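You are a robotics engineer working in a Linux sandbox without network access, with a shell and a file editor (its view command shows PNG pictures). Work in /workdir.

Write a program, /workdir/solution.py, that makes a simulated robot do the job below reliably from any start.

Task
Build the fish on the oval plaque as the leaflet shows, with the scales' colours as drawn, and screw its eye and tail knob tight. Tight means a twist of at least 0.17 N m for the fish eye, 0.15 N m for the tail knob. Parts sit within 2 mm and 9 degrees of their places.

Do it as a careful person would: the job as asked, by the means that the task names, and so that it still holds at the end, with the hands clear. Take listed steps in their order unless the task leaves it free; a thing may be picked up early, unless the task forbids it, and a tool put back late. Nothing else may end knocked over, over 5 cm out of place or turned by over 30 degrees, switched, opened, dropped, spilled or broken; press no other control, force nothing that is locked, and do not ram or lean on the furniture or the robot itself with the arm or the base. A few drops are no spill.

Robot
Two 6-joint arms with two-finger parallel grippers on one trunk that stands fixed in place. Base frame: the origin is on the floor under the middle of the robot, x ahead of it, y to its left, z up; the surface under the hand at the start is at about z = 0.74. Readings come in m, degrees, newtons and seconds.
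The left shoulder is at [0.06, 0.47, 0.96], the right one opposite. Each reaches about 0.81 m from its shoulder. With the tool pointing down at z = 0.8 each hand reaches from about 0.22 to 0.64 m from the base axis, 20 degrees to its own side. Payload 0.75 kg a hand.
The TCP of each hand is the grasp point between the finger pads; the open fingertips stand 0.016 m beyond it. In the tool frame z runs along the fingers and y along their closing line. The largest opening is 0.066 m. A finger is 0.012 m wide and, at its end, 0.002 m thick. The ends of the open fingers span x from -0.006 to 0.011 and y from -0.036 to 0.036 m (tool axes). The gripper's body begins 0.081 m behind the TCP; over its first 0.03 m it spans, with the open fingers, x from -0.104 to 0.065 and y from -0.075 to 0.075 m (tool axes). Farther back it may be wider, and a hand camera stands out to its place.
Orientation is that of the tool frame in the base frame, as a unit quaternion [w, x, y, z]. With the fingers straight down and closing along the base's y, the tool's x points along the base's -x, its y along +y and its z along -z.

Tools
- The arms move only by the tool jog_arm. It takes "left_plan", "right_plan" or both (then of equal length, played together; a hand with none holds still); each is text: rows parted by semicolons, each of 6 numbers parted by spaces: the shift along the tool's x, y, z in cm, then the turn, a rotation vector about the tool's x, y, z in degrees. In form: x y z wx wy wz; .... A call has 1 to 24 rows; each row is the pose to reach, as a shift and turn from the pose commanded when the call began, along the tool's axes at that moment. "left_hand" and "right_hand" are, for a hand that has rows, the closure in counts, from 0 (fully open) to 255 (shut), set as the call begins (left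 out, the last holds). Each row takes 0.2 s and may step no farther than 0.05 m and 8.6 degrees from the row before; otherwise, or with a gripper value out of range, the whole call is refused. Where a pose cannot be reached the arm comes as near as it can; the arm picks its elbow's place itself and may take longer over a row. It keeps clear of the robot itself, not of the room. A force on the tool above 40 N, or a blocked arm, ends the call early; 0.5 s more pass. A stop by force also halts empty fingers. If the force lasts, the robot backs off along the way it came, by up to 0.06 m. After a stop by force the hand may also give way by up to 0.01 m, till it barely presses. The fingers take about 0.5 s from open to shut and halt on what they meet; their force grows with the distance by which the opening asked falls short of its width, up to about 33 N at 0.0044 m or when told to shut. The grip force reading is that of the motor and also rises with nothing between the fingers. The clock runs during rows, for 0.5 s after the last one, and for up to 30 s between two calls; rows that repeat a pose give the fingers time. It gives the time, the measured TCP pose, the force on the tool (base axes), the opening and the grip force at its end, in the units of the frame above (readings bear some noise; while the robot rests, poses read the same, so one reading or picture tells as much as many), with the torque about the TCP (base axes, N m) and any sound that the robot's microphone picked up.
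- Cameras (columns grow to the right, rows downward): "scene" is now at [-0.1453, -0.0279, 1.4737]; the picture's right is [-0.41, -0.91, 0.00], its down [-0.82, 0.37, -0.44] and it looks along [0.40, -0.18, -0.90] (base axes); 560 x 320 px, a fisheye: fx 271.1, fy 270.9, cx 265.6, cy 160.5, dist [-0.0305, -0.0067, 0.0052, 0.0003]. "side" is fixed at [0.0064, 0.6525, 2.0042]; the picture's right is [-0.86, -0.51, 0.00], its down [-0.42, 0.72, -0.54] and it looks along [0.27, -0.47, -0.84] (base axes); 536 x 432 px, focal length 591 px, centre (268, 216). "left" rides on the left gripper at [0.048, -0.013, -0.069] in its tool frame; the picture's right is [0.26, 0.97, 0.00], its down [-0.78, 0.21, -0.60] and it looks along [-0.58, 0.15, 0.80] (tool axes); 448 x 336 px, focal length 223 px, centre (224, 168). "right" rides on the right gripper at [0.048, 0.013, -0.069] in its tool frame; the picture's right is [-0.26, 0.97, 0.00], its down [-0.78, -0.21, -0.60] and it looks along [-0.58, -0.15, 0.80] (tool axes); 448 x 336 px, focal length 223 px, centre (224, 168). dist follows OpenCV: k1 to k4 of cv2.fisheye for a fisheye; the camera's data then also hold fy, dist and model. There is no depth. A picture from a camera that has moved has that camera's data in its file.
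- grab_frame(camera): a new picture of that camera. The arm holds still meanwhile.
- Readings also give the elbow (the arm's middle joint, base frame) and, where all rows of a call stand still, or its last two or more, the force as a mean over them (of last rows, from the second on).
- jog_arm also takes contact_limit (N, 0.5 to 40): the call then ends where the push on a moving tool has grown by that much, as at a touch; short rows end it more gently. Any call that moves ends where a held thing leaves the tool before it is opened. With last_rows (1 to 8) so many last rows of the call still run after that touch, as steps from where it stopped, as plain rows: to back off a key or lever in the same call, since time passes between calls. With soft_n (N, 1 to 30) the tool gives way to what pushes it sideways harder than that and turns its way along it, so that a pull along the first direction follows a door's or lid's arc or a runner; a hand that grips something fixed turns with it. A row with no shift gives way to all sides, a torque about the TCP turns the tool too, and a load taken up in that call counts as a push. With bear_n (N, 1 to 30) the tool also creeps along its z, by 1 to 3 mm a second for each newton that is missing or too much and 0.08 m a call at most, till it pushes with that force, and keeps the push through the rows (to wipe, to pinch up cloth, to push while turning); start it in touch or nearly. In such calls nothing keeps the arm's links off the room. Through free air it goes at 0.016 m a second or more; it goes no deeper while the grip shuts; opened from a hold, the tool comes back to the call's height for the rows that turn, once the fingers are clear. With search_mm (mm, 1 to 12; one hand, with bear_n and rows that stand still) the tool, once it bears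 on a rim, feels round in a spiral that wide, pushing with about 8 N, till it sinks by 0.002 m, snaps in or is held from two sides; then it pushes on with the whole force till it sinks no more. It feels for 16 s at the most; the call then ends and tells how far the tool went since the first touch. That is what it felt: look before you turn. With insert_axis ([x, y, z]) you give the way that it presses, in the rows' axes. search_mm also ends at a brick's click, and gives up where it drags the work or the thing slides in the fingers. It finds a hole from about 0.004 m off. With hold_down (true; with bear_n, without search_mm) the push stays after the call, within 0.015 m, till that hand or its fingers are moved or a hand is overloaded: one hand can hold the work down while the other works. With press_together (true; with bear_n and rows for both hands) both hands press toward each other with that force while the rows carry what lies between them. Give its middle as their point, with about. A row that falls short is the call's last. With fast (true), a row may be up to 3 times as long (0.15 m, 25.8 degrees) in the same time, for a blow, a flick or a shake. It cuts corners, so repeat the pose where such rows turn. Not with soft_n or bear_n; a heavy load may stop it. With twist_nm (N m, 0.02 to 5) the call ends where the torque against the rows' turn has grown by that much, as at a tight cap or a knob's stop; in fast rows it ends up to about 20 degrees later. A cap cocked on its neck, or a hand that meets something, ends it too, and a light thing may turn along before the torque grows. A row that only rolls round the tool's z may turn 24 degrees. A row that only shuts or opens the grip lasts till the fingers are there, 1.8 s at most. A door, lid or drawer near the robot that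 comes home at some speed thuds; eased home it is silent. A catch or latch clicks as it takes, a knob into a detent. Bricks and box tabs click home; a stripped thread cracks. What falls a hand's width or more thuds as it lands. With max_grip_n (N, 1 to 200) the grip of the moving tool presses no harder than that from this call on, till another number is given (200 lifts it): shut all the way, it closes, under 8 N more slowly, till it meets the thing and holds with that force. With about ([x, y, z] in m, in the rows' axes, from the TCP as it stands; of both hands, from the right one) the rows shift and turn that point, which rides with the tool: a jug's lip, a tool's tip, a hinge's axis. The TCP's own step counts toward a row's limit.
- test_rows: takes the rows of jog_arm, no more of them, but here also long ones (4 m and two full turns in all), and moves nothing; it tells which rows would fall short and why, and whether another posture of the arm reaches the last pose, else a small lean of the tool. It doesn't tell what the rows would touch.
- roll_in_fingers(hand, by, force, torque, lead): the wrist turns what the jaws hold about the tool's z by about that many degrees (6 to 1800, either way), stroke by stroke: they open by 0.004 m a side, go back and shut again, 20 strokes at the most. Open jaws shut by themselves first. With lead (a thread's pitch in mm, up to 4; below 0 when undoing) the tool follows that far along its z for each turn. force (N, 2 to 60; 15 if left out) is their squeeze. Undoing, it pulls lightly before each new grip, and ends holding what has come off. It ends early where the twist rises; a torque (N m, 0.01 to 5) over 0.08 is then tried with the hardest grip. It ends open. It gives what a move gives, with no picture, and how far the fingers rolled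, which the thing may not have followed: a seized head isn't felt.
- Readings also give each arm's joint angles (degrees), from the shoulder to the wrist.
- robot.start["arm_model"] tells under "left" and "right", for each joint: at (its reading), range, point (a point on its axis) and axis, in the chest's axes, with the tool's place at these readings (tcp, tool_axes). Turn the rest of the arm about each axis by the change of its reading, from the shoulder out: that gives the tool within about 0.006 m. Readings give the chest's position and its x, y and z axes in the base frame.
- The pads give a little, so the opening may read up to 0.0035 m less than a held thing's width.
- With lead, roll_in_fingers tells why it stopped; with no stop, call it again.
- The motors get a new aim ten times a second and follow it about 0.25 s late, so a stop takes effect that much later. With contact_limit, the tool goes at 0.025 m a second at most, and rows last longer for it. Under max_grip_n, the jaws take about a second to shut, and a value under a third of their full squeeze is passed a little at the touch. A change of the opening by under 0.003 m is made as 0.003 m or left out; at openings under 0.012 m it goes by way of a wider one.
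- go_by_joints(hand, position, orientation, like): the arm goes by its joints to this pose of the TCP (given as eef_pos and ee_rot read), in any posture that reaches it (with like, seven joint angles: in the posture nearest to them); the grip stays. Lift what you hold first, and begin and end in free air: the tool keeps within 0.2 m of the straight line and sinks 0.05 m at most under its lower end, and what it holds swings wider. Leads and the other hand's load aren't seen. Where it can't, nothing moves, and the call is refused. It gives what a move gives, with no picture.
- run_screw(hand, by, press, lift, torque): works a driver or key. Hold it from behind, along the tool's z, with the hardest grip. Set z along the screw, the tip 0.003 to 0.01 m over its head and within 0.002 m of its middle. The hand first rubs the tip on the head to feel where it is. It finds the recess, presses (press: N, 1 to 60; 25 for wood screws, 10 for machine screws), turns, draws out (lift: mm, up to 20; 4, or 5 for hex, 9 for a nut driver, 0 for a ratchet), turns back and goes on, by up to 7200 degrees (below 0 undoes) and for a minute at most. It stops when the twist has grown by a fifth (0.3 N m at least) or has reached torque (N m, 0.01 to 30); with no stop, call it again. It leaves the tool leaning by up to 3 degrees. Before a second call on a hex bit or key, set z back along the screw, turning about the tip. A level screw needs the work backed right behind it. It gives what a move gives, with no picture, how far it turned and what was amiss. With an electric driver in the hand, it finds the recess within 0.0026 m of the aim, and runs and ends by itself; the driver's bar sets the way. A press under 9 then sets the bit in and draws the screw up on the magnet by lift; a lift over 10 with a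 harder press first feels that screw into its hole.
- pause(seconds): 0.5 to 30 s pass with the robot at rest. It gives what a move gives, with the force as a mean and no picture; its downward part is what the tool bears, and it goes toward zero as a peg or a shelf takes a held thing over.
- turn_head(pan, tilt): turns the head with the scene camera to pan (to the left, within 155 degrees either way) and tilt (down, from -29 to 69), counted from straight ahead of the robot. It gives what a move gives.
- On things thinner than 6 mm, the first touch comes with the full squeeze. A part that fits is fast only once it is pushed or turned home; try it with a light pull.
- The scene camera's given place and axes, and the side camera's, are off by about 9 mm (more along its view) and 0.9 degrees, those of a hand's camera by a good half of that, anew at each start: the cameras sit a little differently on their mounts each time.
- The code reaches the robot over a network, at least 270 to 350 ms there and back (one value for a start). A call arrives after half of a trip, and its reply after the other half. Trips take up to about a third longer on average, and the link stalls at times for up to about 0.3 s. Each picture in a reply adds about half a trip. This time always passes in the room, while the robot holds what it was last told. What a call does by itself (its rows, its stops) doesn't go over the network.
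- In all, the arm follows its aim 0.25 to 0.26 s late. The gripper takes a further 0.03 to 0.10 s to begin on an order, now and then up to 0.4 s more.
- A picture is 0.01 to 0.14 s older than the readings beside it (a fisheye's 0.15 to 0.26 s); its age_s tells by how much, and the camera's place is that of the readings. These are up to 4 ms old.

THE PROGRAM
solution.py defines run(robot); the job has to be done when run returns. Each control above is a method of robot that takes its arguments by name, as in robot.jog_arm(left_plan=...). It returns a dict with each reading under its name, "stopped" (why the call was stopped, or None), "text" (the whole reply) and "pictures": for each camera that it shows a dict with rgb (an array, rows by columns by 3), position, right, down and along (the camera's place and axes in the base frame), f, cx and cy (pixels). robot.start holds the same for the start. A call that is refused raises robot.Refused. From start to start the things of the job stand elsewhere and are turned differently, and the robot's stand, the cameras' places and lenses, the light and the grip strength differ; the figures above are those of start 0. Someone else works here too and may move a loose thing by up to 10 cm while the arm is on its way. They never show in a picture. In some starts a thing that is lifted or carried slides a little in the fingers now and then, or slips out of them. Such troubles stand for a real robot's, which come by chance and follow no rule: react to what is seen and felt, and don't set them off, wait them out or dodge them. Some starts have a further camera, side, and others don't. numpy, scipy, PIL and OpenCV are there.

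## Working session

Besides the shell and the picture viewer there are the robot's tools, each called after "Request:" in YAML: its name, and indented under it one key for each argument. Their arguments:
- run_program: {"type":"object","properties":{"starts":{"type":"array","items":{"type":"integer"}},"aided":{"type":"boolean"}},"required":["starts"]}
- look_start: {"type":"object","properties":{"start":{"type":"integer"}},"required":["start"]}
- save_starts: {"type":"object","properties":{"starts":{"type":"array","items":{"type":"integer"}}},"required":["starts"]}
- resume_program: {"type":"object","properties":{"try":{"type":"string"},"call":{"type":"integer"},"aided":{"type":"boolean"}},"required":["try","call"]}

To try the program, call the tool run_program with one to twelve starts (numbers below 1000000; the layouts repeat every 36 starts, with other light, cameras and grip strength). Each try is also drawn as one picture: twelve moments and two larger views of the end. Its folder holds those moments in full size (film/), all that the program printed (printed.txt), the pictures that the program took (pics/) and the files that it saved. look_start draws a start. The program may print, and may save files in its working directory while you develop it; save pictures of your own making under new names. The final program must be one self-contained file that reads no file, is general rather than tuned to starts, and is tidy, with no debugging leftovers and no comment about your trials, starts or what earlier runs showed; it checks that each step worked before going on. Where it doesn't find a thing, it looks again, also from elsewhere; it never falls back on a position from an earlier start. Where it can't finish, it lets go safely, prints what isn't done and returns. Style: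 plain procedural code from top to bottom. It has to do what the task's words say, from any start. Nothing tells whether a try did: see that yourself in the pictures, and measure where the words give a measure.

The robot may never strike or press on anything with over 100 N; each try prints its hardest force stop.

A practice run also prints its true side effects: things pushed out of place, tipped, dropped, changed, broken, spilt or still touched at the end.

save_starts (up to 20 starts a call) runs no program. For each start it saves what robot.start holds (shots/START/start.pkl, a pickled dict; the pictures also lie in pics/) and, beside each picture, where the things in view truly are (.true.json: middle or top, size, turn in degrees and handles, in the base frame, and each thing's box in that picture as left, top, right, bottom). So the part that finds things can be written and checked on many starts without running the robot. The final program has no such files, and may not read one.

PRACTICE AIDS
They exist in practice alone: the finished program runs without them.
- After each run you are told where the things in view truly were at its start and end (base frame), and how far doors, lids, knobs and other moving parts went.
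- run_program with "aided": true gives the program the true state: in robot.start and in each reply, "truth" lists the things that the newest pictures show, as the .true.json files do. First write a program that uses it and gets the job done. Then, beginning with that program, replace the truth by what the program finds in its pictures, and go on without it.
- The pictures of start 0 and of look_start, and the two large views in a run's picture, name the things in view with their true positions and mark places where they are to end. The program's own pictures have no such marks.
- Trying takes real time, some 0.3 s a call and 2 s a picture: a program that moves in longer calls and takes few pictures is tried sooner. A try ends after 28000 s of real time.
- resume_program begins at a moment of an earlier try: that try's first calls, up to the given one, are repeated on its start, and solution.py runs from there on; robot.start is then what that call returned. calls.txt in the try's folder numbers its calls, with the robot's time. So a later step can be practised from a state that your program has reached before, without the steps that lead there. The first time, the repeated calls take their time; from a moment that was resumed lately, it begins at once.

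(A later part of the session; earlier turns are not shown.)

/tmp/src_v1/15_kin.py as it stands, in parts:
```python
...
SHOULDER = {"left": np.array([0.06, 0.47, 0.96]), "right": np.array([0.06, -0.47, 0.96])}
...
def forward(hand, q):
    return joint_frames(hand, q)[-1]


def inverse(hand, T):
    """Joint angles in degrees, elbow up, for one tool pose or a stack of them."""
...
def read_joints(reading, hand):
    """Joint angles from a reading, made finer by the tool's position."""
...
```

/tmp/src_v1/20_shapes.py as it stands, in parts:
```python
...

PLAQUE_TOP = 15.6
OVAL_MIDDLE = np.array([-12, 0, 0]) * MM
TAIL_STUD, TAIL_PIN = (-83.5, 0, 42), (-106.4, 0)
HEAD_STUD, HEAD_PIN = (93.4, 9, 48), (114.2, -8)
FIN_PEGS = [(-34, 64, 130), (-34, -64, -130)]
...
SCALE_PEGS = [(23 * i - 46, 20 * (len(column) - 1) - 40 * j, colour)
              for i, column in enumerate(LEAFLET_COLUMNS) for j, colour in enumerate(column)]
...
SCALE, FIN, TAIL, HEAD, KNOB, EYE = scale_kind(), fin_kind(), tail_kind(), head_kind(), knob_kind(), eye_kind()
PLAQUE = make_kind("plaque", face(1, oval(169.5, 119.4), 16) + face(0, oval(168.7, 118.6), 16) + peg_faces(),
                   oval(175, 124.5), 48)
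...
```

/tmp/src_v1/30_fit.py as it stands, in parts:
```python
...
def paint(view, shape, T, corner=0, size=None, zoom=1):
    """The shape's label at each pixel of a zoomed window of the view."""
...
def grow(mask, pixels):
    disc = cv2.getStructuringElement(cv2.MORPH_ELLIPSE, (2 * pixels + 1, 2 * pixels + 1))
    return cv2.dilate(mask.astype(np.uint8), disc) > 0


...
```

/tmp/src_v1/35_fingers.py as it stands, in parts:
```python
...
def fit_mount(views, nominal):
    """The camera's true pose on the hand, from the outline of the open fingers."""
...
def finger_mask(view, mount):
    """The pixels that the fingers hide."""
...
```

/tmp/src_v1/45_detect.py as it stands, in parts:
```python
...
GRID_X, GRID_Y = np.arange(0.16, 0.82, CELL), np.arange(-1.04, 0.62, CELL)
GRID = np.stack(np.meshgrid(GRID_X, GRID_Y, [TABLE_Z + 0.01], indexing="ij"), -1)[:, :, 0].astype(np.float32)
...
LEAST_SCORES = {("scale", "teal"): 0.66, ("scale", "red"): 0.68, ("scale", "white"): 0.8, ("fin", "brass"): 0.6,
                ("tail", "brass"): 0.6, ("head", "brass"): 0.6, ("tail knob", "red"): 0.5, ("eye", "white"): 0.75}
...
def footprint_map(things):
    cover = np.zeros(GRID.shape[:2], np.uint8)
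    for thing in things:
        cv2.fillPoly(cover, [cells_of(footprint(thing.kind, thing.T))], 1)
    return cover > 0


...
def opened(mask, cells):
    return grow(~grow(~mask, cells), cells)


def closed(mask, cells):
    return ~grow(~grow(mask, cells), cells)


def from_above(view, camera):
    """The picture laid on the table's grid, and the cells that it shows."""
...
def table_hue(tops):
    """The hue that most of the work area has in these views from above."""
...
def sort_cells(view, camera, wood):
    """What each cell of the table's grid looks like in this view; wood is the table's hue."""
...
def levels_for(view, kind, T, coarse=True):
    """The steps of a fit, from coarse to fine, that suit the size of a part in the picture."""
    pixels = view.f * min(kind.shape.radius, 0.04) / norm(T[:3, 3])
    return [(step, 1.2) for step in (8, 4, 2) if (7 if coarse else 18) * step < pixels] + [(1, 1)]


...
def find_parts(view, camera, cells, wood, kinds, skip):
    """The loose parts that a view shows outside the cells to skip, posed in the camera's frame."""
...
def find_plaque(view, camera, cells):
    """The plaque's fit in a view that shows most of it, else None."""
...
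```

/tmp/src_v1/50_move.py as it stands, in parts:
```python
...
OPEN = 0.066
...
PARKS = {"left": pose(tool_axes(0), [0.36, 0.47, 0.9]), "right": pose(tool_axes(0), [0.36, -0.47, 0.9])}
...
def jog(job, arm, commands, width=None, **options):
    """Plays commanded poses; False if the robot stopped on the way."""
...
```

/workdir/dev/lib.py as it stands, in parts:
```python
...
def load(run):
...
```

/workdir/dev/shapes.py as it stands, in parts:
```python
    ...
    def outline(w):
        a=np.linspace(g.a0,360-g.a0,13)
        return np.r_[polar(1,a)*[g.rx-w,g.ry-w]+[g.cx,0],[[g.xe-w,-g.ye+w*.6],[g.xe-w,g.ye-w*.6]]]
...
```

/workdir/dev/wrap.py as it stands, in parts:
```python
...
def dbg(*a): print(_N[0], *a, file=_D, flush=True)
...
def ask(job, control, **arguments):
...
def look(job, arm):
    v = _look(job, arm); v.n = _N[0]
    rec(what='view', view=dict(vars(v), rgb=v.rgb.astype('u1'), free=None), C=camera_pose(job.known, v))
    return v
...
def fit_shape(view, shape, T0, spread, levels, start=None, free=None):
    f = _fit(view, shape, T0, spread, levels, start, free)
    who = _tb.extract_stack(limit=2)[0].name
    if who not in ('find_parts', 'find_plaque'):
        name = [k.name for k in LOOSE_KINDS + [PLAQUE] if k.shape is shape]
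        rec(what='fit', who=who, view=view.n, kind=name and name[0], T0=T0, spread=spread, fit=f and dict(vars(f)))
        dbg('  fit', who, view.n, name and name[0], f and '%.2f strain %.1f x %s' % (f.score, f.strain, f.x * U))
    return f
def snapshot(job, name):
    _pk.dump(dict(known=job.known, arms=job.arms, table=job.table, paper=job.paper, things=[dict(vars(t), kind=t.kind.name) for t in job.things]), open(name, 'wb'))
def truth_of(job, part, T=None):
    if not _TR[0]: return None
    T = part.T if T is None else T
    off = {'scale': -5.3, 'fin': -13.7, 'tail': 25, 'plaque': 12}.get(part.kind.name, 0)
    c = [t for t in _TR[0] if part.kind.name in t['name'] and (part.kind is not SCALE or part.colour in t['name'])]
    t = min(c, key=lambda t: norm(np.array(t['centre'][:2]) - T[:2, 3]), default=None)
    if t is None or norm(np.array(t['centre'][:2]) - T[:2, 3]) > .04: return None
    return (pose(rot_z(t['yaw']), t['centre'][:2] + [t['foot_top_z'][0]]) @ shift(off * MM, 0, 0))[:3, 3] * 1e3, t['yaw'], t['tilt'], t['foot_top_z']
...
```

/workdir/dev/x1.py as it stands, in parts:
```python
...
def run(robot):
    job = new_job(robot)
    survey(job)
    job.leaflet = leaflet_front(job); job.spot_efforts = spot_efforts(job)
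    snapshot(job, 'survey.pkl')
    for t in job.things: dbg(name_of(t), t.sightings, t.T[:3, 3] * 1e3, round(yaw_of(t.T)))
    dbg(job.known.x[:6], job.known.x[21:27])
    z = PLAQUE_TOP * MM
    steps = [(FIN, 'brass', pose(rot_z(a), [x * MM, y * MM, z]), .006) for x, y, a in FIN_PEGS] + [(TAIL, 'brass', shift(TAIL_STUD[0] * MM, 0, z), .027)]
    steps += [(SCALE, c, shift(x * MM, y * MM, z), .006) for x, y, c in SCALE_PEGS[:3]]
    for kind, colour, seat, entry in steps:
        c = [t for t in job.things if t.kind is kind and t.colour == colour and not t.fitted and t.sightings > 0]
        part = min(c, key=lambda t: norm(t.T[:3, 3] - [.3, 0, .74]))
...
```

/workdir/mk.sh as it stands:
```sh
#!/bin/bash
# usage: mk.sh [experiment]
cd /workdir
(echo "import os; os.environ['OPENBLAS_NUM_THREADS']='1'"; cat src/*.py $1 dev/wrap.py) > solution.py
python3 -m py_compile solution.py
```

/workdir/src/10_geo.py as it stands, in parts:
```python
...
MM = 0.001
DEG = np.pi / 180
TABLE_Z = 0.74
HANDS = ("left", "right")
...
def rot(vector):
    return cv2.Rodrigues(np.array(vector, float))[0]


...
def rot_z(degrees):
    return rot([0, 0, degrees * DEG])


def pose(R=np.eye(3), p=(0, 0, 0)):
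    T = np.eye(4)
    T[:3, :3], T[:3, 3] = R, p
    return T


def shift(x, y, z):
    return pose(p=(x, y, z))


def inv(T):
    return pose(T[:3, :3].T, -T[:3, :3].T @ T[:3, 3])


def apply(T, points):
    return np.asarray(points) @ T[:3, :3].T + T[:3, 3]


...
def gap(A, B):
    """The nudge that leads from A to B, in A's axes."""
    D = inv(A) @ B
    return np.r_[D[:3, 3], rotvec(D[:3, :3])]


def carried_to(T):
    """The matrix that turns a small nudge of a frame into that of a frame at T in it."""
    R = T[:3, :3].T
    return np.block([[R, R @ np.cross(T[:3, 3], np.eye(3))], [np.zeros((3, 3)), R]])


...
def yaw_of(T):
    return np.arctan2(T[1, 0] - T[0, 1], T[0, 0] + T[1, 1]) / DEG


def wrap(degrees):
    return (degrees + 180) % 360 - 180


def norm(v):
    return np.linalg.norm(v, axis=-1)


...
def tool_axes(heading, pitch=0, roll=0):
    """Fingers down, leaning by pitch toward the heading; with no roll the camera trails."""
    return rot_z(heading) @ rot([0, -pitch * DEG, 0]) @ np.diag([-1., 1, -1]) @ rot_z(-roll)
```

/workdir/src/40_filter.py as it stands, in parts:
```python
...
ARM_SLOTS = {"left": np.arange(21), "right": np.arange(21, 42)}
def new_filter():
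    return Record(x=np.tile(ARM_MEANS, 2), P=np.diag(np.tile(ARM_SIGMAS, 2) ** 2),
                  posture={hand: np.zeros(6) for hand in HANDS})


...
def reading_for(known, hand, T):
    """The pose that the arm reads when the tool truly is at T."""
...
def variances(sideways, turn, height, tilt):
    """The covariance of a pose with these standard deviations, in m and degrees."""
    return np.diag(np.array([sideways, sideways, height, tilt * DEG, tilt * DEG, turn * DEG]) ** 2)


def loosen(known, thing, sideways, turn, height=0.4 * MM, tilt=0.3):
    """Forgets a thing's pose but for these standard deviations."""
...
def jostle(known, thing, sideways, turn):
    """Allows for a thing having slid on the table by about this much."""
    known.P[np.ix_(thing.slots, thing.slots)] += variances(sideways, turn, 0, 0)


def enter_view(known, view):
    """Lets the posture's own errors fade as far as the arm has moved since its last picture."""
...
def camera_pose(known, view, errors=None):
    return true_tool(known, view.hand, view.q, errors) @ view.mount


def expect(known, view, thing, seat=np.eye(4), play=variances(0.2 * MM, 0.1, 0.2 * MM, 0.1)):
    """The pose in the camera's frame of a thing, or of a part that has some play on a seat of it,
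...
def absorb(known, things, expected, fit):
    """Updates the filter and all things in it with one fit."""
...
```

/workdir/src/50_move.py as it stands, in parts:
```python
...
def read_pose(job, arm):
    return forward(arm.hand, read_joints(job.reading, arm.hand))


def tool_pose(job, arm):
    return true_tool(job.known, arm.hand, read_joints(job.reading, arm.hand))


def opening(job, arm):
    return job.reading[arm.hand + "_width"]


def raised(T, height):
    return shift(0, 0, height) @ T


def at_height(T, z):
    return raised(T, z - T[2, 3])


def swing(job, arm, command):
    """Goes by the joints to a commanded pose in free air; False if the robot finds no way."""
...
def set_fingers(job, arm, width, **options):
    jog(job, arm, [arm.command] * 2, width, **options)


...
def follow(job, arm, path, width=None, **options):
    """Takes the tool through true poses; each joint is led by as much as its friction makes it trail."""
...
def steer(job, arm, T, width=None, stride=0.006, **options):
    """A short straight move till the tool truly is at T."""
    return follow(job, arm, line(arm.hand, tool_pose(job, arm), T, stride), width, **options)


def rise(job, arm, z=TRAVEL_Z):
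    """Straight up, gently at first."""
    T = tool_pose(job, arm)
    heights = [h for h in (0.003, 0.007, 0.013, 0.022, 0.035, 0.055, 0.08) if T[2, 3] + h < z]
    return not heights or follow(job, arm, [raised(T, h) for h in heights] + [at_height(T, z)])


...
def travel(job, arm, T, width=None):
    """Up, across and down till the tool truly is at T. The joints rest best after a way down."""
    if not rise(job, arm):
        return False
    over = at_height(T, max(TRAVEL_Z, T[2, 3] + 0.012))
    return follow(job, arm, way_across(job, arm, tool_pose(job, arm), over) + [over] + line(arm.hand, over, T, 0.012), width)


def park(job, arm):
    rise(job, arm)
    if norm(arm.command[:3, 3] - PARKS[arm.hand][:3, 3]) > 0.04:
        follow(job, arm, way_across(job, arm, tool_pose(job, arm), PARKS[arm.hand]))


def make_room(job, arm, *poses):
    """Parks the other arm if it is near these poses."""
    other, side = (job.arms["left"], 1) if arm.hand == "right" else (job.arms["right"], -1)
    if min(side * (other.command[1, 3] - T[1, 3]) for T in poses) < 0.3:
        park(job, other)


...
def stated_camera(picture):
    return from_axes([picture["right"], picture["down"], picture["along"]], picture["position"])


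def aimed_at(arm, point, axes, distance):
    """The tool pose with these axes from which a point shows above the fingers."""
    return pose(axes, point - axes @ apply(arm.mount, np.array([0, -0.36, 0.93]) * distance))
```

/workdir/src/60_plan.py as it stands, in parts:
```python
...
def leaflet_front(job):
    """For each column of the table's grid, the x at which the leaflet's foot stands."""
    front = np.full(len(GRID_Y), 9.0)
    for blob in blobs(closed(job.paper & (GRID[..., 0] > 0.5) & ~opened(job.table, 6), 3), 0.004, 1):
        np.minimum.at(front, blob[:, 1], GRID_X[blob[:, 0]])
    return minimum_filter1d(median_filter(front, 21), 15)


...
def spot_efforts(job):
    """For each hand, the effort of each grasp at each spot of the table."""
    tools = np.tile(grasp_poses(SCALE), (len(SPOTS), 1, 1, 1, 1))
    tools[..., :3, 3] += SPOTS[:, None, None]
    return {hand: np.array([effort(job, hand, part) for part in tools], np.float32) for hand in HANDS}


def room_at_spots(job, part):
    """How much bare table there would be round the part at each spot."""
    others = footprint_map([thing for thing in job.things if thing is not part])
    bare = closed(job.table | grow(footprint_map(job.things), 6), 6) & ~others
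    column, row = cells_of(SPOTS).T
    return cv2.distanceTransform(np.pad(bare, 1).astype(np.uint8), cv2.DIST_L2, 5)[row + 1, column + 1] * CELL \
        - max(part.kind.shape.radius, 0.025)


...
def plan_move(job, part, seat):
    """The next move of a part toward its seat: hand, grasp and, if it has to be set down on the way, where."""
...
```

```bash
cd /workdir && cat > src/55_survey.py <<'EOF'
# ---------------------------------------------------------------- keeping track of things

LOOSE_KINDS = [SCALE, FIN, TAIL, HEAD, KNOB, EYE]
STATIONS = {"right": [(0.35, -0.12), (0.36, -0.42), (0.35, -0.72)], "left": [(0.35, 0.06), (0.36, 0.28)]}


def new_job(robot):
    """parts are the loose parts that are known; fitted are those on the plaque, in their order."""
    job = Record(robot=robot, reading=robot.start, known=new_filter(), arms={}, plaque=None, parts=[], fitted=[],
                 table=np.zeros(GRID.shape[:2], bool), paper=np.zeros(GRID.shape[:2], bool),
                 leaflet=np.full(len(GRID_Y), np.inf))
    for hand in HANDS:
        tool = forward(hand, read_joints(robot.start, hand))
        mount = inv(tool) @ stated_camera(robot.start["pictures"][hand])
        job.arms[hand] = Record(hand=hand, command=tool, stated_mount=mount, mount=mount, wood=None, load=None, held=None)
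    return job


def new_thing(job, kind, colour, T):
    thing = Record(kind=kind, colour=colour, T=flat(T), slots=None, sightings=0)
    loosen(job.known, thing, 0.03, 15)
    return thing


def flat(T):
    return pose(rot_z(yaw_of(T)), [T[0, 3], T[1, 3], TABLE_Z])


def name_of(thing):
    return f"{thing.colour} scale" if thing.kind is SCALE else thing.kind.name


def without(things, thing):
    return [other for other in things if other is not thing]


def silhouettes(job, view):
    """The pixels of each fitted part, and those that neither the fingers nor the hand's load hide."""
    plaque, arm = inv(camera_pose(job.known, view)) @ job.plaque.T, job.arms[view.hand]
    free = view.free
    if arm.load is not None:
        free = free & ~grow(paint(view, arm.load.kind.shape, inv(arm.mount) @ arm.held), 6)
    return [paint(view, part.kind.shape, plaque @ part.seat) > 0 for part in job.fitted], free


def union(masks, like):
    return np.any([np.zeros_like(like)] + masks, axis=0)


def track_plaque(job, view, start=None):
    """Refines the plaque's pose, and with it the arm's; False if the view doesn't confirm it."""
    expected = expect(job.known, view, job.plaque)
    masks, free = silhouettes(job, view)
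    fit = fit_shape(view, PLAQUE.shape, expected.T, expected.spread, [(4, 1.2), (2, 1.2), (1, 1)], start,
                    free & ~grow(union(masks, free), 5))
    if not fit or fit.score < 0.5 or fit.strain > 40:
        return False
    absorb(job.known, [job.plaque] + job.parts, expected, fit)
    return True


def track_work(job, view):
    """Refines the plaque's pose by its own marks and by the fitted parts that show best."""
    confirmed = track_plaque(job, view)
    masks, free = silhouettes(job, view)
    shown = [free & ~grow(union(masks[i + 1:], free), 4) & (grow(mask, 3) | ~union(masks[:i], free))
             for i, mask in enumerate(masks)]
    merits = [(mask & clear).sum() ** 0.5 * (mask & clear).sum() / (mask.sum() + 1) for mask, clear in zip(masks, shown)]
    for i in np.argsort(merits)[::-1][:2]:
        part = job.fitted[i]
        expected = expect(job.known, view, job.plaque, part.seat, variances(0.5 * MM, 2, 0.8 * MM, 1))
        fit = merits[i] > 15 and fit_shape(view, part.kind.shape, expected.T, expected.spread,
                                           levels_for(view, part.kind, expected.T), free=shown[i])
        if fit and fit.score > 0.55 and fit.strain < 20:
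            absorb(job.known, [job.plaque] + job.parts, expected, fit)
            confirmed = True
    return confirmed


def track_part(job, view, part, start=None):
    """Refines a loose part's pose; False if the view doesn't confirm it."""
    expected = expect(job.known, view, part)
    fit = fit_shape(view, part.kind.shape, expected.T, expected.spread,
                    levels_for(view, part.kind, expected.T, start is None), start)
    if not fit or fit.score < LEAST_SCORES[part.kind.name, part.colour] - 0.1 or fit.strain > 30:
        return False
    fit.information /= 4
    absorb(job.known, [job.plaque] + job.parts, expected, fit)
    return True


def same_part(job, view, part, fit):
    if part.kind is not fit.kind or part.colour != fit.colour:
        return False
    expected = expect(job.known, view, part)
    return norm(gap(expected.T, fit.T)[:2]) < min(0.045, 0.018 + 3 * np.sqrt(expected.spread[:2, :2].trace()))


def lies_within(part, other):
    spot = apply(inv(other.T), part.T[:3, 3])[:2]
    return other.kind.area > part.kind.area and cv2.pointPolygonTest(other.kind.outline.astype(np.float32), spot, False) > 0


def take_stock(job, view, kinds=LOOSE_KINDS):
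    """Enters the loose parts that a view shows, but none that is only a piece of a larger one."""
    camera, wood = camera_pose(job.known, view), job.arms[view.hand].wood
    cells = sort_cells(view, camera, wood)
    for fit in sorted(find_parts(view, camera, cells, wood, kinds, footprint_map([job.plaque])), key=lambda f: -f.score):
        part = next((part for part in job.parts if same_part(job, view, part, fit)), None)
        if part is None:
            part = new_thing(job, fit.kind, fit.colour, camera_pose(job.known, view) @ fit.T)
            job.parts.append(part)
        part.sightings += track_part(job, view, part, fit.T)
    job.parts = [part for part in job.parts if part.sightings and not any(lies_within(part, p) for p in job.parts)]


# ---------------------------------------------------------------- surveying the table

def sweep(job, arm, aside=0.0, heading=0):
    """Pictures of this arm's side of the table."""
    views = []
    for i, (x, y) in enumerate(STATIONS[arm.hand]):
        for ahead, pitch in ((-0.05, -22), (0.03, -6), (0.1, 10))[::-1 if i % 2 else 1]:
            if swing(job, arm, pose(tool_axes(heading, pitch), [x + ahead, y + aside, 1.02])):
                views.append(look(job, arm))
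    swing(job, arm, PARKS[arm.hand])
    return views


def chart(job, views):
    """Marks where these views show bare table and where paper."""
    for view in views:
        cells = sort_cells(view, camera_pose(job.known, view), job.arms[view.hand].wood)
        job.table |= opened(closed(cells.table, 2), 4)
        job.paper |= cells.paper & ~grow(footprint_map([job.plaque] + job.parts), 8)


def locate_plaque(job, views):
    """Finds the plaque in one of the views and measures it, and the right arm, from all round."""
    arm = job.arms["right"]
    for view in views:
        camera = camera_pose(job.known, view)
        fit = find_plaque(view, camera, sort_cells(view, camera, arm.wood))
        if fit:
            break
    else:
        return False
    job.plaque = job.plaque or new_thing(job, PLAQUE, "brown", camera @ fit.T)
    job.plaque.T = flat(camera @ fit.T)
    loosen(job.known, job.plaque, 0.03, 10, tilt=0.1)
    enter_view(job.known, view)
    track_plaque(job, view, fit.T)
    middle, heading = apply(job.plaque.T, [0, 0, 0.02]), yaw_of(job.plaque.T) + 180
    for turn, pitch, distance in ((-130, 0, 0.22), (-70, -10, 0.25), (60, 0, 0.22), (0, -15, 0.24), (0, 0, 0.19)):
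        if swing(job, arm, reading_for(job.known, "right", aimed_at(arm, middle, tool_axes(heading + turn, pitch), distance))):
            job.known.P[ARM_SLOTS["right"][:6], ARM_SLOTS["right"][:6]] += 0.1 ** 2
            track_plaque(job, look(job, arm))
    return True


def survey(job):
    """Measures both cameras' mounts and finds plaque, leaflet and parts; False without the plaque."""
    for hand in sorted(HANDS, key=lambda h: -abs(job.arms[h].command[1, 3])):
        swing(job, job.arms[hand], at_height(PARKS[hand], 1.0))
    views = {}
    for hand, arm in job.arms.items():
        if opening(job, arm) < OPEN - 2 * MM:
            set_fingers(job, arm, OPEN)
        views[hand] = sweep(job, arm)
        arm.mount = fit_mount(views[hand], arm.stated_mount)
        for view in views[hand]:
            view.mount, view.free = arm.mount, ~finger_mask(view, arm.mount)
        arm.wood = table_hue([from_above(view, camera_pose(job.known, view)) for view in views[hand]])
    if not (locate_plaque(job, views["right"]) or locate_plaque(job, sweep(job, job.arms["right"], 0.12, 20))):
        return False
    for view in views["right"] + views["left"]:
        enter_view(job.known, view)
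        take_stock(job, view)
    chart(job, views["right"] + views["left"])
    job.leaflet = leaflet_front(job)
    job.spot_efforts = spot_efforts(job)
    return True


EOF
python3 - <<'EOF'
def sub(f,a,b,n=1):
    s=open(f).read(); assert a in s,(f,a); open(f,'w').write(s.replace(a,b) if n==0 else s.replace(a,b,n))
sub('src/60_plan.py','''    others = footprint_map([thing for thing in job.things if thing is not part])
    bare = closed(job.table | grow(footprint_map(job.things), 6), 6) & ~others
''','''    bare = job.table & ~footprint_map([job.plaque] + without(job.parts, part))
''')
sub('src/55_survey.py','''    job.spot_efforts = spot_efforts(job)
''','''    job.table = closed(job.table | grow(footprint_map([job.plaque] + job.parts), 6), 6)
    job.spot_efforts = spot_efforts(job)
''')
sub('dev/wrap.py','''things=[dict(vars(t), kind=t.kind.name) for t in job.things]), open(name, 'wb'))''','''leaflet=job.leaflet, plaque=job.plaque, parts=job.parts, fitted=job.fitted, n=_N[0]), open(name, 'wb'))''')
EOF
cat > dev/ed.py <<'EOF'
def sub(f,a,b,n=1):
    f='/workdir/'+f; s=open(f).read(); assert a in s,(f,a); assert n==0 or s.count(a)==1,('many',f,a); open(f,'w').write(s.replace(a,b))
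def subdef(f,name,new):
    import re
    f='/workdir/'+f; s=open(f).read(); m=re.search(r'^def %s\(.*?(?=^\S|\Z)'%name,s[:],re.S|re.M)
    i=s.index('def %s('%name); m=re.search(r'\n\n\n(?=\S|\Z)|\Z',s[i:]); j=i+m.end()
    open(f,'w').write(s[:i]+(new.strip('\n')+'\n\n\n' if new.strip() else '')+s[j:])
EOF
cat > src/70_handle.py <<'EOF'
# ---------------------------------------------------------------- picking a part up and setting it down

def sight(job, arm, part, doubt):
    """Measures a loose part from close by, or one like it if it has been moved; False if none shows."""
    view = look(job, arm)
    loosen(job.known, part, doubt, 8, 2 * MM, 1)
    if track_part(job, view, part):
        return True
    camera = camera_pose(job.known, view)
    skip = footprint_map([job.plaque] + without(job.parts, part))
    fits = find_parts(view, camera, sort_cells(view, camera, arm.wood), arm.wood, [part.kind], skip)
    fits = [fit for fit in fits if fit.colour == part.colour]
    if not fits:
        return False
    fit = min(fits, key=lambda fit: norm((camera @ fit.T - part.T)[:3, 3]))
    part.T = flat(camera @ fit.T)
    loosen(job.known, part, 0.01, 8, 3 * MM, 1)
    return track_part(job, view, part, fit.T)


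def holds(job, arm):
    return arm.load is not None and abs(opening(job, arm) - arm.load.kind.grip_width) < 3.5 * MM


def measure_load(job, arm, view):
    """Finds how the part sits in the fingers; False if the picture doesn't tell."""
    kind = arm.load.kind
    carry = carried_to(inv(shift(*apply(arm.held, [0, 0, kind.tip_height + 4 * MM]))) @ arm.held)
    spread = carry @ np.diag(np.array([1.5 * MM, 0.5 * MM, 1.5 * MM, 1.5 * DEG, 4 * DEG, 4 * DEG]) ** 2) @ carry.T
    fit = fit_shape(view, kind.shape, inv(arm.mount) @ arm.held, spread, [(4, 1.2), (2, 1.2), (1, 1)])
    if not fit or fit.score < 0.45:
        return False
    arm.held = arm.mount @ fit.T
    return True


def pick(job, plan, part):
    """Grips and lifts a part; False if it isn't where it was or doesn't stay in the fingers."""
    arm, planned = plan.arm, part.T
    travel(job, arm, raised(part.T @ plan.grasp, 0.04), OPEN)
    for doubt, height in ((0.008, 0.016), (0.003, 0), (0.002, None)):
        if not sight(job, arm, part, doubt):
            dbg('NOT SEEN')
            if height != 0.016: continue
            job.parts = without(job.parts, part)
            return False
        moved = gap(planned, part.T)
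        dbg('sighted', moved * U, 'tool off', gap(part.T @ plan.grasp, tool_pose(job, arm)) * U)
        if norm(moved[:3]) > 0.02 or norm(moved[3:]) > 15 * DEG:
            return False
        if height is not None:
            steer(job, arm, raised(part.T @ plan.grasp, height), part.kind.grip_width + 0.024)
    arm.load, arm.held = part, inv(tool_pose(job, arm)) @ part.T
    arm.held = shift(0, -apply(arm.held, [0, 0, part.kind.tip_height + 4 * MM])[1], 0) @ arm.held
    set_fingers(job, arm, 0)
    dbg('grip', opening(job, arm))
    if holds(job, arm):
        rise(job, arm)
    return holds(job, arm)


def release(job, arm):
    """Opens the fingers a little and draws them off the part."""
    part, arm.load = arm.load, None
    part.T = tool_pose(job, arm) @ arm.held
    set_fingers(job, arm, part.kind.grip_width + 0.011)
    T = tool_pose(job, arm)
    follow(job, arm, [raised(T, height) for height in (0.004, 0.012, 0.024)])
    follow(job, arm, [raised(T, 0.04)] * 2, OPEN)


def set_down(job, arm, spot):
    """Sets the part that is held on a spot of the table."""
    part = arm.load
    travel(job, arm, raised(spot, 0.03) @ inv(arm.held))
    if not holds(job, arm):
        return
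    measure_load(job, arm, look(job, arm))
    steer(job, arm, raised(spot, -1.5 * MM) @ inv(arm.held), stride=0.004)
    dbg('set down', gap(spot, tool_pose(job, arm) @ arm.held) * U, job.reading[arm.hand + '_wrist_force'])
    release(job, arm)
    part.T = flat(part.T)
    sight(job, arm, part, 0.004)


# ---------------------------------------------------------------- fitting a part to the plaque

def offset(job, arm, step):
    """How far the held part is from its seat, in the seat's axes."""
    return gap(job.plaque.T @ step.seat, tool_pose(job, arm) @ arm.held)


def over_seat(job, arm, step, height):
    return job.plaque.T @ raised(step.seat, height) @ inv(arm.held)


def take_aim(job, arm):
    view = look(job, arm)
    measure_load(job, arm, view)
    return track_work(job, view)


def line_up(job, arm, step):
    """Brings the held part just over its peg or stud."""
    travel(job, arm, over_seat(job, arm, step, step.entry + 0.02))
    jostle(job.known, job.plaque, 0.5 * MM, 0.2)
    for height in (0.011, 0.006, 0.003, 0.0015, None):
        if not holds(job, arm):
            return False
        seen = take_aim(job, arm)
        off = offset(job, arm, step)
        dbg('aim', seen, off * U, 'held', arm.held[:3, 3] * 1e3)
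        if height is None or (off[2] < step.entry + 0.0075 and norm(off[:2]) < 1 * MM):
            return True
        steer(job, arm, over_seat(job, arm, step, step.entry + height), stride=0.004)


def insert(job, arm, step):
    steer(job, arm, over_seat(job, arm, step, step.entry - 0.005), stride=0.003)
    dbg('entering', offset(job, arm, step) * U, job.reading['right_wrist_force'])
    if offset(job, arm, step)[2] > step.entry - 0.0028:
        jog(job, arm, [arm.command] * 4, bear_n=6, search_mm=4)
        dbg('SEARCHED', offset(job, arm, step) * U, job.reading['text'].split('head pan')[1])
    steer(job, arm, over_seat(job, arm, step, -0.0015), stride=0.003)
    dbg('home', offset(job, arm, step) * U, job.reading['right_wrist_force'])


def screw(job, arm, step):
    say = lambda tag: dbg(tag, offset(job, arm, step) * U, job.reading['right_wrist_force'], job.reading['right_ft_torque'], opening(job, arm), read_joints(job.reading, 'right')[5].round(), job.reading['text'].split('head pan')[1][20:], job.reading['text'].split('time:')[0])
    steer(job, arm, over_seat(job, arm, step, step.entry - 0.004), stride=0.002)
    say('on stud'); look(job, arm)
    for i in range(4):
        ask(job, "roll_in_fingers", hand=arm.hand, by=360 if i == 0 else 1440, force=15, torque=0.25, lead=1.5)
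        arm.command = read_pose(job, arm)
        say('rolled'); look(job, arm)


def is_seated(job, arm, step, part):
    view = look(job, arm)
    jostle(job.known, job.plaque, 1 * MM, 0.4)
    arm.load, arm.held = part, inv(tool_pose(job, arm)) @ job.plaque.T @ step.seat
    track_work(job, view)
    arm.load = None
    expected = expect(job.known, view, job.plaque, step.seat, variances(2 * MM, 5, 2 * MM, 3))
    fit = fit_shape(view, part.kind.shape, expected.T, expected.spread, levels_for(view, part.kind, expected.T))
    dbg('RESULT', name_of(part), fit and fit.x * U, fit and fit.score, truth_of(job, part))
    part.seat = step.seat @ pose(rot([0, 0, fit.x[5]]))
    return True


EOF
cat > src/80_task.py <<'EOF'
# ---------------------------------------------------------------- the job

def leaflet_steps():
    """Each part's seat on the plaque, and how far above it the part meets its peg or stud."""
    rows = [(FIN, "brass", x, y, PLAQUE_TOP, turn, PEG_TOP) for x, y, turn in FIN_PEGS]
    rows += [(TAIL, "brass", *TAIL_STUD[:2], PLAQUE_TOP, 0, TAIL_STUD[2])]
    rows += [(SCALE, colour, x - SOCKET_X, y, PLAQUE_TOP, 0, PEG_TOP) for x, y, colour in SCALE_PEGS]
    rows += [(HEAD, "brass", *HEAD_STUD[:2], PLAQUE_TOP, 0, HEAD_STUD[2]),
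             (KNOB, "red", *TAIL_STUD[:2], PLAQUE_TOP + TAIL.height / MM, 0, TAIL_STUD[2]),
             (EYE, "white", *HEAD_STUD[:2], PLAQUE_TOP + HEAD.height / MM, 0, HEAD_STUD[2])]
    return [Record(kind=kind, colour=colour, seat=pose(rot_z(turn), np.array([x, y, z]) * MM), entry=(top - z) * MM)
            for kind, colour, x, y, z, turn, top in rows]


def do_step(job, step):
    for attempt in range(6):
        parts = [part for part in job.parts if part.kind is step.kind and part.colour == step.colour]
        if not parts:
            return False
        part = min(parts, key=lambda part: norm(part.T[:3, 3] - SHOULDER["right"]))
        plan = plan_move(job, part, step.seat)
        dbg('=====', name_of(part), part.T[:2, 3], plan.arm.hand, '%.1f' % plan.cost, 'q', inverse(plan.arm.hand, part.T @ plan.grasp).round(), plan.relay is not None and plan.relay[:2, 3], 't', job.reading['time'])
        if not np.isfinite(plan.cost):
            return False
        arm = plan.arm
        make_room(job, arm, part.T, job.plaque.T @ step.seat if plan.relay is None else plan.relay)
        if pick(job, plan, part):
            if plan.relay is not None:
                set_down(job, arm, plan.relay)
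            else:
                if step.kind in (KNOB, EYE):
                    arm.held = arm.held @ pose(rot_z(yaw_of(plan.grasp @ pose(tool_axes(0)).T) - 90))
                if line_up(job, arm, step):
                    snapshot(job, 'lined_%d.pkl' % _N[0]) if step.kind in (KNOB, EYE, HEAD, TAIL) else 0
                    (screw if step.kind in (KNOB, EYE) else insert)(job, arm, step)
                    release(job, arm)
                    if is_seated(job, arm, step, part):
                        job.parts = without(job.parts, part)
                        job.fitted.append(part)
                        return True
        if arm.load is not None:
            dbg('DROPPED')
            arm.load = None
            job.parts = without(job.parts, part)
        if not any(p is part for p in job.parts):
            rise(job, arm, TABLE_Z + 0.2); set_fingers(job, arm, OPEN)
            take_stock(job, look(job, arm))
    return False


def run(robot):
    job = new_job(robot)
    survey(job)
    snapshot(job, 'survey.pkl')
    dbg([(name_of(t), t.sightings) for t in job.parts])
    for step in leaflet_steps():
        if not do_step(job, step):
            print("not done:", name_of(step))
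    for arm in job.arms.values():
        park(job, arm)
EOF
python3 - <<'EOF'
exec(open('/workdir/dev/ed.py').read())
sub('src/20_shapes.py','PLAQUE_TOP = 15.6\n','PLAQUE_TOP, PEG_TOP, SOCKET_X = 15.6, 21.3, 2.7\n')
sub('src/60_plan.py','''    front = np.full(len(GRID_Y), 9.0)''','''    front = np.full(len(GRID_Y), 9.0)''')
EOF
cat > dev/x3.py <<'EOF'
_steps = leaflet_steps
def leaflet_steps():
    s = _steps(); return s[:4] + s[-3:]
EOF
./mk.sh dev/x3.py
```

```text
(no output)
```

Request:
run_program:
  starts: [1,13,5,9]
  aided: true

```text
start 1: the program ran to its end; ended at 719 s after 380 calls; force stops 1, the hardest at 44 N; side effects: none; picture: runs/012_start1/film.png
truly, at the start (base frame, m): oval plaque middle [0.375, -0.248, 0.764], turned -90.0 degrees; fish tail middle [0.531, -0.577, 0.748], turned 68.0 degrees; fish fin middle [0.519, -0.732, 0.749], turned 41.0 degrees; fish fin middle [0.409, -0.743, 0.749], turned 25.0 degrees; teal fish scale middle [0.492, 0.259, 0.75], turned 64.0 degrees; red fish scale middle [0.415, 0.272, 0.75], turned 160.0 degrees; red fish scale middle [0.334, 0.104, 0.75], turned 89.0 degrees; white fish scale middle [0.4, -0.024, 0.751], turned -92.0 degrees; teal fish scale middle [0.469, 0.023, 0.751], turned -41.0 degrees; white fish scale middle [0.265, 0.05, 0.75], turned 168.0 degrees; teal fish scale middle [0.471, 0.114, 0.75], turned -74.0 degrees; red fish scale middle [0.334, 0.226, 0.75], turned -138.0 degrees; red fish scale middle [0.242, 0.123, 0.75], turned -18.0 degrees; teal fish scale middle [0.55, 0.086, 0.75], turned 81.0 degrees; red fish scale middle [0.334, 0.026, 0.751], turned -63.0 degrees; white fish scale middle [0.398, 0.137, 0.75], turned -110.0 degrees
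truly, at the end (base frame, m): oval plaque middle [0.377, -0.248, 0.764], turned -90.0 degrees; fish tail middle [0.531, -0.577, 0.748], turned 68.0 degrees; fish fin middle [0.303, -0.216, 0.765], turned 141.0 degrees; fish fin middle [0.452, -0.217, 0.765], turned 40.0 degrees; teal fish scale middle [0.492, 0.259, 0.75], turned 64.0 degrees; red fish scale middle [0.415, 0.272, 0.75], turned 160.0 degrees; red fish scale middle [0.334, 0.104, 0.75], turned 89.0 degrees; white fish scale middle [0.4, -0.024, 0.751], turned -92.0 degrees; teal fish scale middle [0.382, -0.214, 0.77], turned -114.0 degrees; white fish scale middle [0.265, 0.05, 0.75], turned 168.0 degrees; teal fish scale middle [0.471, 0.114, 0.75], turned -74.0 degrees; red fish scale middle [0.334, 0.226, 0.75], turned -138.0 degrees; red fish scale middle [0.242, 0.123, 0.75], turned -18.0 degrees; teal fish scale middle [0.55, 0.086, 0.75], turned 81.0 degrees; red fish scale middle [0.334, 0.026, 0.751], turned -63.0 degrees; white fish scale middle [0.398, 0.137, 0.75], turned -110.0 degrees
not done: tail
not done: tail knob
not done: eye
real 921 s, cpu 54 s

start 13: the program ran to its end; ended at 389 s after 204 calls; force stops 1, the hardest at 48 N; side effects: none; picture: runs/012_start13/film.png
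truly, at the start (base frame, m): oval plaque middle [0.388, -0.27, 0.764], turned -86.0 degrees; fish tail middle [0.465, -0.525, 0.748], turned -90.0 degrees; fish fin middle [0.412, -0.781, 0.749], turned 43.0 degrees; fish fin middle [0.413, -0.671, 0.749], turned 85.0 degrees; teal fish scale middle [0.317, 0.109, 0.75], turned 102.0 degrees; red fish scale middle [0.52, 0.036, 0.75], turned 9.0 degrees; red fish scale middle [0.236, 0.138, 0.751], turned -130.0 degrees; white fish scale middle [0.219, 0.231, 0.75], turned -8.0 degrees; teal fish scale middle [0.483, 0.267, 0.75], turned -167.0 degrees; white fish scale middle [0.346, -0.037, 0.75], turned 48.0 degrees; teal fish scale middle [0.516, 0.101, 0.75], turned -108.0 degrees; red fish scale middle [0.211, 0.053, 0.751], turned -70.0 degrees; red fish scale middle [0.415, 0.175, 0.751], turned -52.0 degrees; teal fish scale middle [0.51, -0.033, 0.75], turned -31.0 degrees; red fish scale middle [0.437, 0.099, 0.75], turned 175.0 degrees; white fish scale middle [0.343, 0.188, 0.75], turned 108.0 degrees
truly, at the end (base frame, m): oval plaque middle [0.388, -0.269, 0.764], turned -86.0 degrees; fish tail middle [0.381, -0.173, 0.764], turned -86.0 degrees; fish fin middle [0.412, -0.781, 0.749], turned 43.0 degrees; fish fin middle [0.46, -0.233, 0.765], turned 44.0 degrees; teal fish scale middle [0.317, 0.109, 0.75], turned 102.0 degrees; red fish scale middle [0.52, 0.036, 0.75], turned 9.0 degrees; red fish scale middle [0.236, 0.138, 0.751], turned -130.0 degrees; white fish scale middle [0.219, 0.231, 0.75], turned -8.0 degrees; teal fish scale middle [0.483, 0.267, 0.75], turned -167.0 degrees; white fish scale middle [0.346, -0.037, 0.75], turned 48.0 degrees; teal fish scale middle [0.516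, 0.101, 0.75], turned -108.0 degrees; red fish scale middle [0.211, 0.053, 0.751], turned -70.0 degrees; red fish scale middle [0.415, 0.175, 0.751], turned -52.0 degrees; teal fish scale middle [0.386, -0.238, 0.766], turned -86.0 degrees; red fish scale middle [0.437, 0.099, 0.75], turned 175.0 degrees; white fish scale middle [0.343, 0.188, 0.75], turned 108.0 degrees
not done: fin
not done: head
not done: eye
real 595 s, cpu 44 s

start 5: the program ran to its end; ended at 729 s after 251 calls; force stops 1, the hardest at 40 N; side effects: none; picture: runs/012_start5/film.png
truly, at the start (base frame, m): oval plaque middle [0.418, -0.151, 0.764], turned -92.0 degrees; fish tail middle [0.434, -0.461, 0.748], turned -87.0 degrees; fish fin middle [0.584, -0.498, 0.749], turned 173.0 degrees; fish fin middle [0.431, -0.598, 0.749], turned 165.0 degrees; teal fish scale middle [0.32, 0.185, 0.75], turned 152.0 degrees; red fish scale middle [0.592, 0.073, 0.75], turned 179.0 degrees; red fish scale middle [0.232, 0.148, 0.751], turned -143.0 degrees; white fish scale middle [0.221, 0.299, 0.75], turned 108.0 degrees; teal fish scale middle [0.447, 0.16, 0.75], turned -168.0 degrees; white fish scale middle [0.337, 0.414, 0.75], turned 140.0 degrees; teal fish scale middle [0.617, 0.163, 0.75], turned 35.0 degrees; red fish scale middle [0.349, 0.114, 0.75], turned -92.0 degrees; red fish scale middle [0.328, 0.339, 0.75], turned 88.0 degrees; teal fish scale middle [0.446, 0.088, 0.75], turned 163.0 degrees; red fish scale middle [0.528, 0.146, 0.75], turned -17.0 degrees; white fish scale middle [0.415, 0.286, 0.75], turned 17.0 degrees
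truly, at the end (base frame, m): oval plaque middle [0.418, -0.153, 0.764], turned -92.0 degrees; fish tail middle [0.422, -0.057, 0.764], turned -93.0 degrees; fish fin middle [0.345, -0.119, 0.765], turned 138.0 degrees; fish fin middle [0.494, -0.124, 0.765], turned 38.0 degrees; teal fish scale middle [0.32, 0.185, 0.75], turned 152.0 degrees; red fish scale middle [0.592, 0.073, 0.75], turned 179.0 degrees; red fish scale middle [0.232, 0.148, 0.751], turned -143.0 degrees; white fish scale middle [0.221, 0.299, 0.75], turned 108.0 degrees; teal fish scale middle [0.447, 0.16, 0.75], turned -168.0 degrees; white fish scale middle [0.337, 0.414, 0.75], turned 140.0 degrees; teal fish scale middle [0.617, 0.163, 0.75], turned 35.0 degrees; red fish scale middle [0.349, 0.114, 0.75], turned -92.0 degrees; red fish scale middle [0.328, 0.339, 0.75], turned 88.0 degrees; teal fish scale middle [0.419, -0.121, 0.766], turned -89.0 degrees; red fish scale middle [0.528, 0.146, 0.75], turned -17.0 degrees; white fish scale middle [0.415, 0.286, 0.75], turned 17.0 degrees
not done: head
real 972 s, cpu 43 s

start 9: the program ran to its end; ended at 733 s after 266 calls; force stops 0; side effects: none; picture: runs/012_start9/film.png
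truly, at the start (base frame, m): oval plaque middle [0.345, -0.306, 0.764], turned -92.0 degrees; fish tail middle [0.549, -0.597, 0.748], turned 129.0 degrees; fish fin middle [0.606, -0.772, 0.749], turned -97.0 degrees; fish fin middle [0.257, -0.733, 0.749], turned -47.0 degrees; teal fish scale middle [0.325, 0.036, 0.75], turned -174.0 degrees; red fish scale middle [0.38, 0.118, 0.751], turned -91.0 degrees; red fish scale middle [0.414, 0.209, 0.75], turned 89.0 degrees; white fish scale middle [0.555, -0.252, 0.75], turned 142.0 degrees; teal fish scale middle [0.392, -0.064, 0.75], turned -74.0 degrees; white fish scale middle [0.24, 0.079, 0.75], turned -97.0 degrees; teal fish scale middle [0.554, -0.05, 0.75], turned 22.0 degrees; red fish scale middle [0.542, 0.067, 0.75], turned -109.0 degrees; red fish scale middle [0.275, 0.186, 0.75], turned 42.0 degrees; teal fish scale middle [0.401, 0.041, 0.75], turned 112.0 degrees; red fish scale middle [0.312, -0.029, 0.751], turned -76.0 degrees; white fish scale middle [0.612, 0.145, 0.75], turned 109.0 degrees
truly, at the end (base frame, m): oval plaque middle [0.347, -0.306, 0.764], turned -92.0 degrees; fish tail middle [0.551, -0.596, 0.748], turned 127.0 degrees; fish fin middle [0.436, -0.275, 0.768], turned 44.0 degrees; fish fin middle [0.251, -0.738, 0.749], turned -55.0 degrees; teal fish scale middle [0.348, -0.267, 0.77], turned -93.0 degrees; red fish scale middle [0.38, 0.118, 0.751], turned -91.0 degrees; red fish scale middle [0.414, 0.209, 0.75], turned 89.0 degrees; white fish scale middle [0.555, -0.252, 0.75], turned 142.0 degrees; teal fish scale middle [0.297, -0.105, 0.751], turned 149.0 degrees; white fish scale middle [0.24, 0.079, 0.75], turned -97.0 degrees; teal fish scale middle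 [0.554, -0.05, 0.75], turned 22.0 degrees; red fish scale middle [0.542, 0.067, 0.75], turned -109.0 degrees; red fish scale middle [0.275, 0.186, 0.75], turned 42.0 degrees; teal fish scale middle [0.401, 0.041, 0.75], turned 112.0 degrees; red fish scale middle [0.312, -0.029, 0.751], turned -76.0 degrees; white fish scale middle [0.612, 0.145, 0.75], turned 109.0 degrees
not done: fin
not done: tail
real 1000 s, cpu 51 s
```

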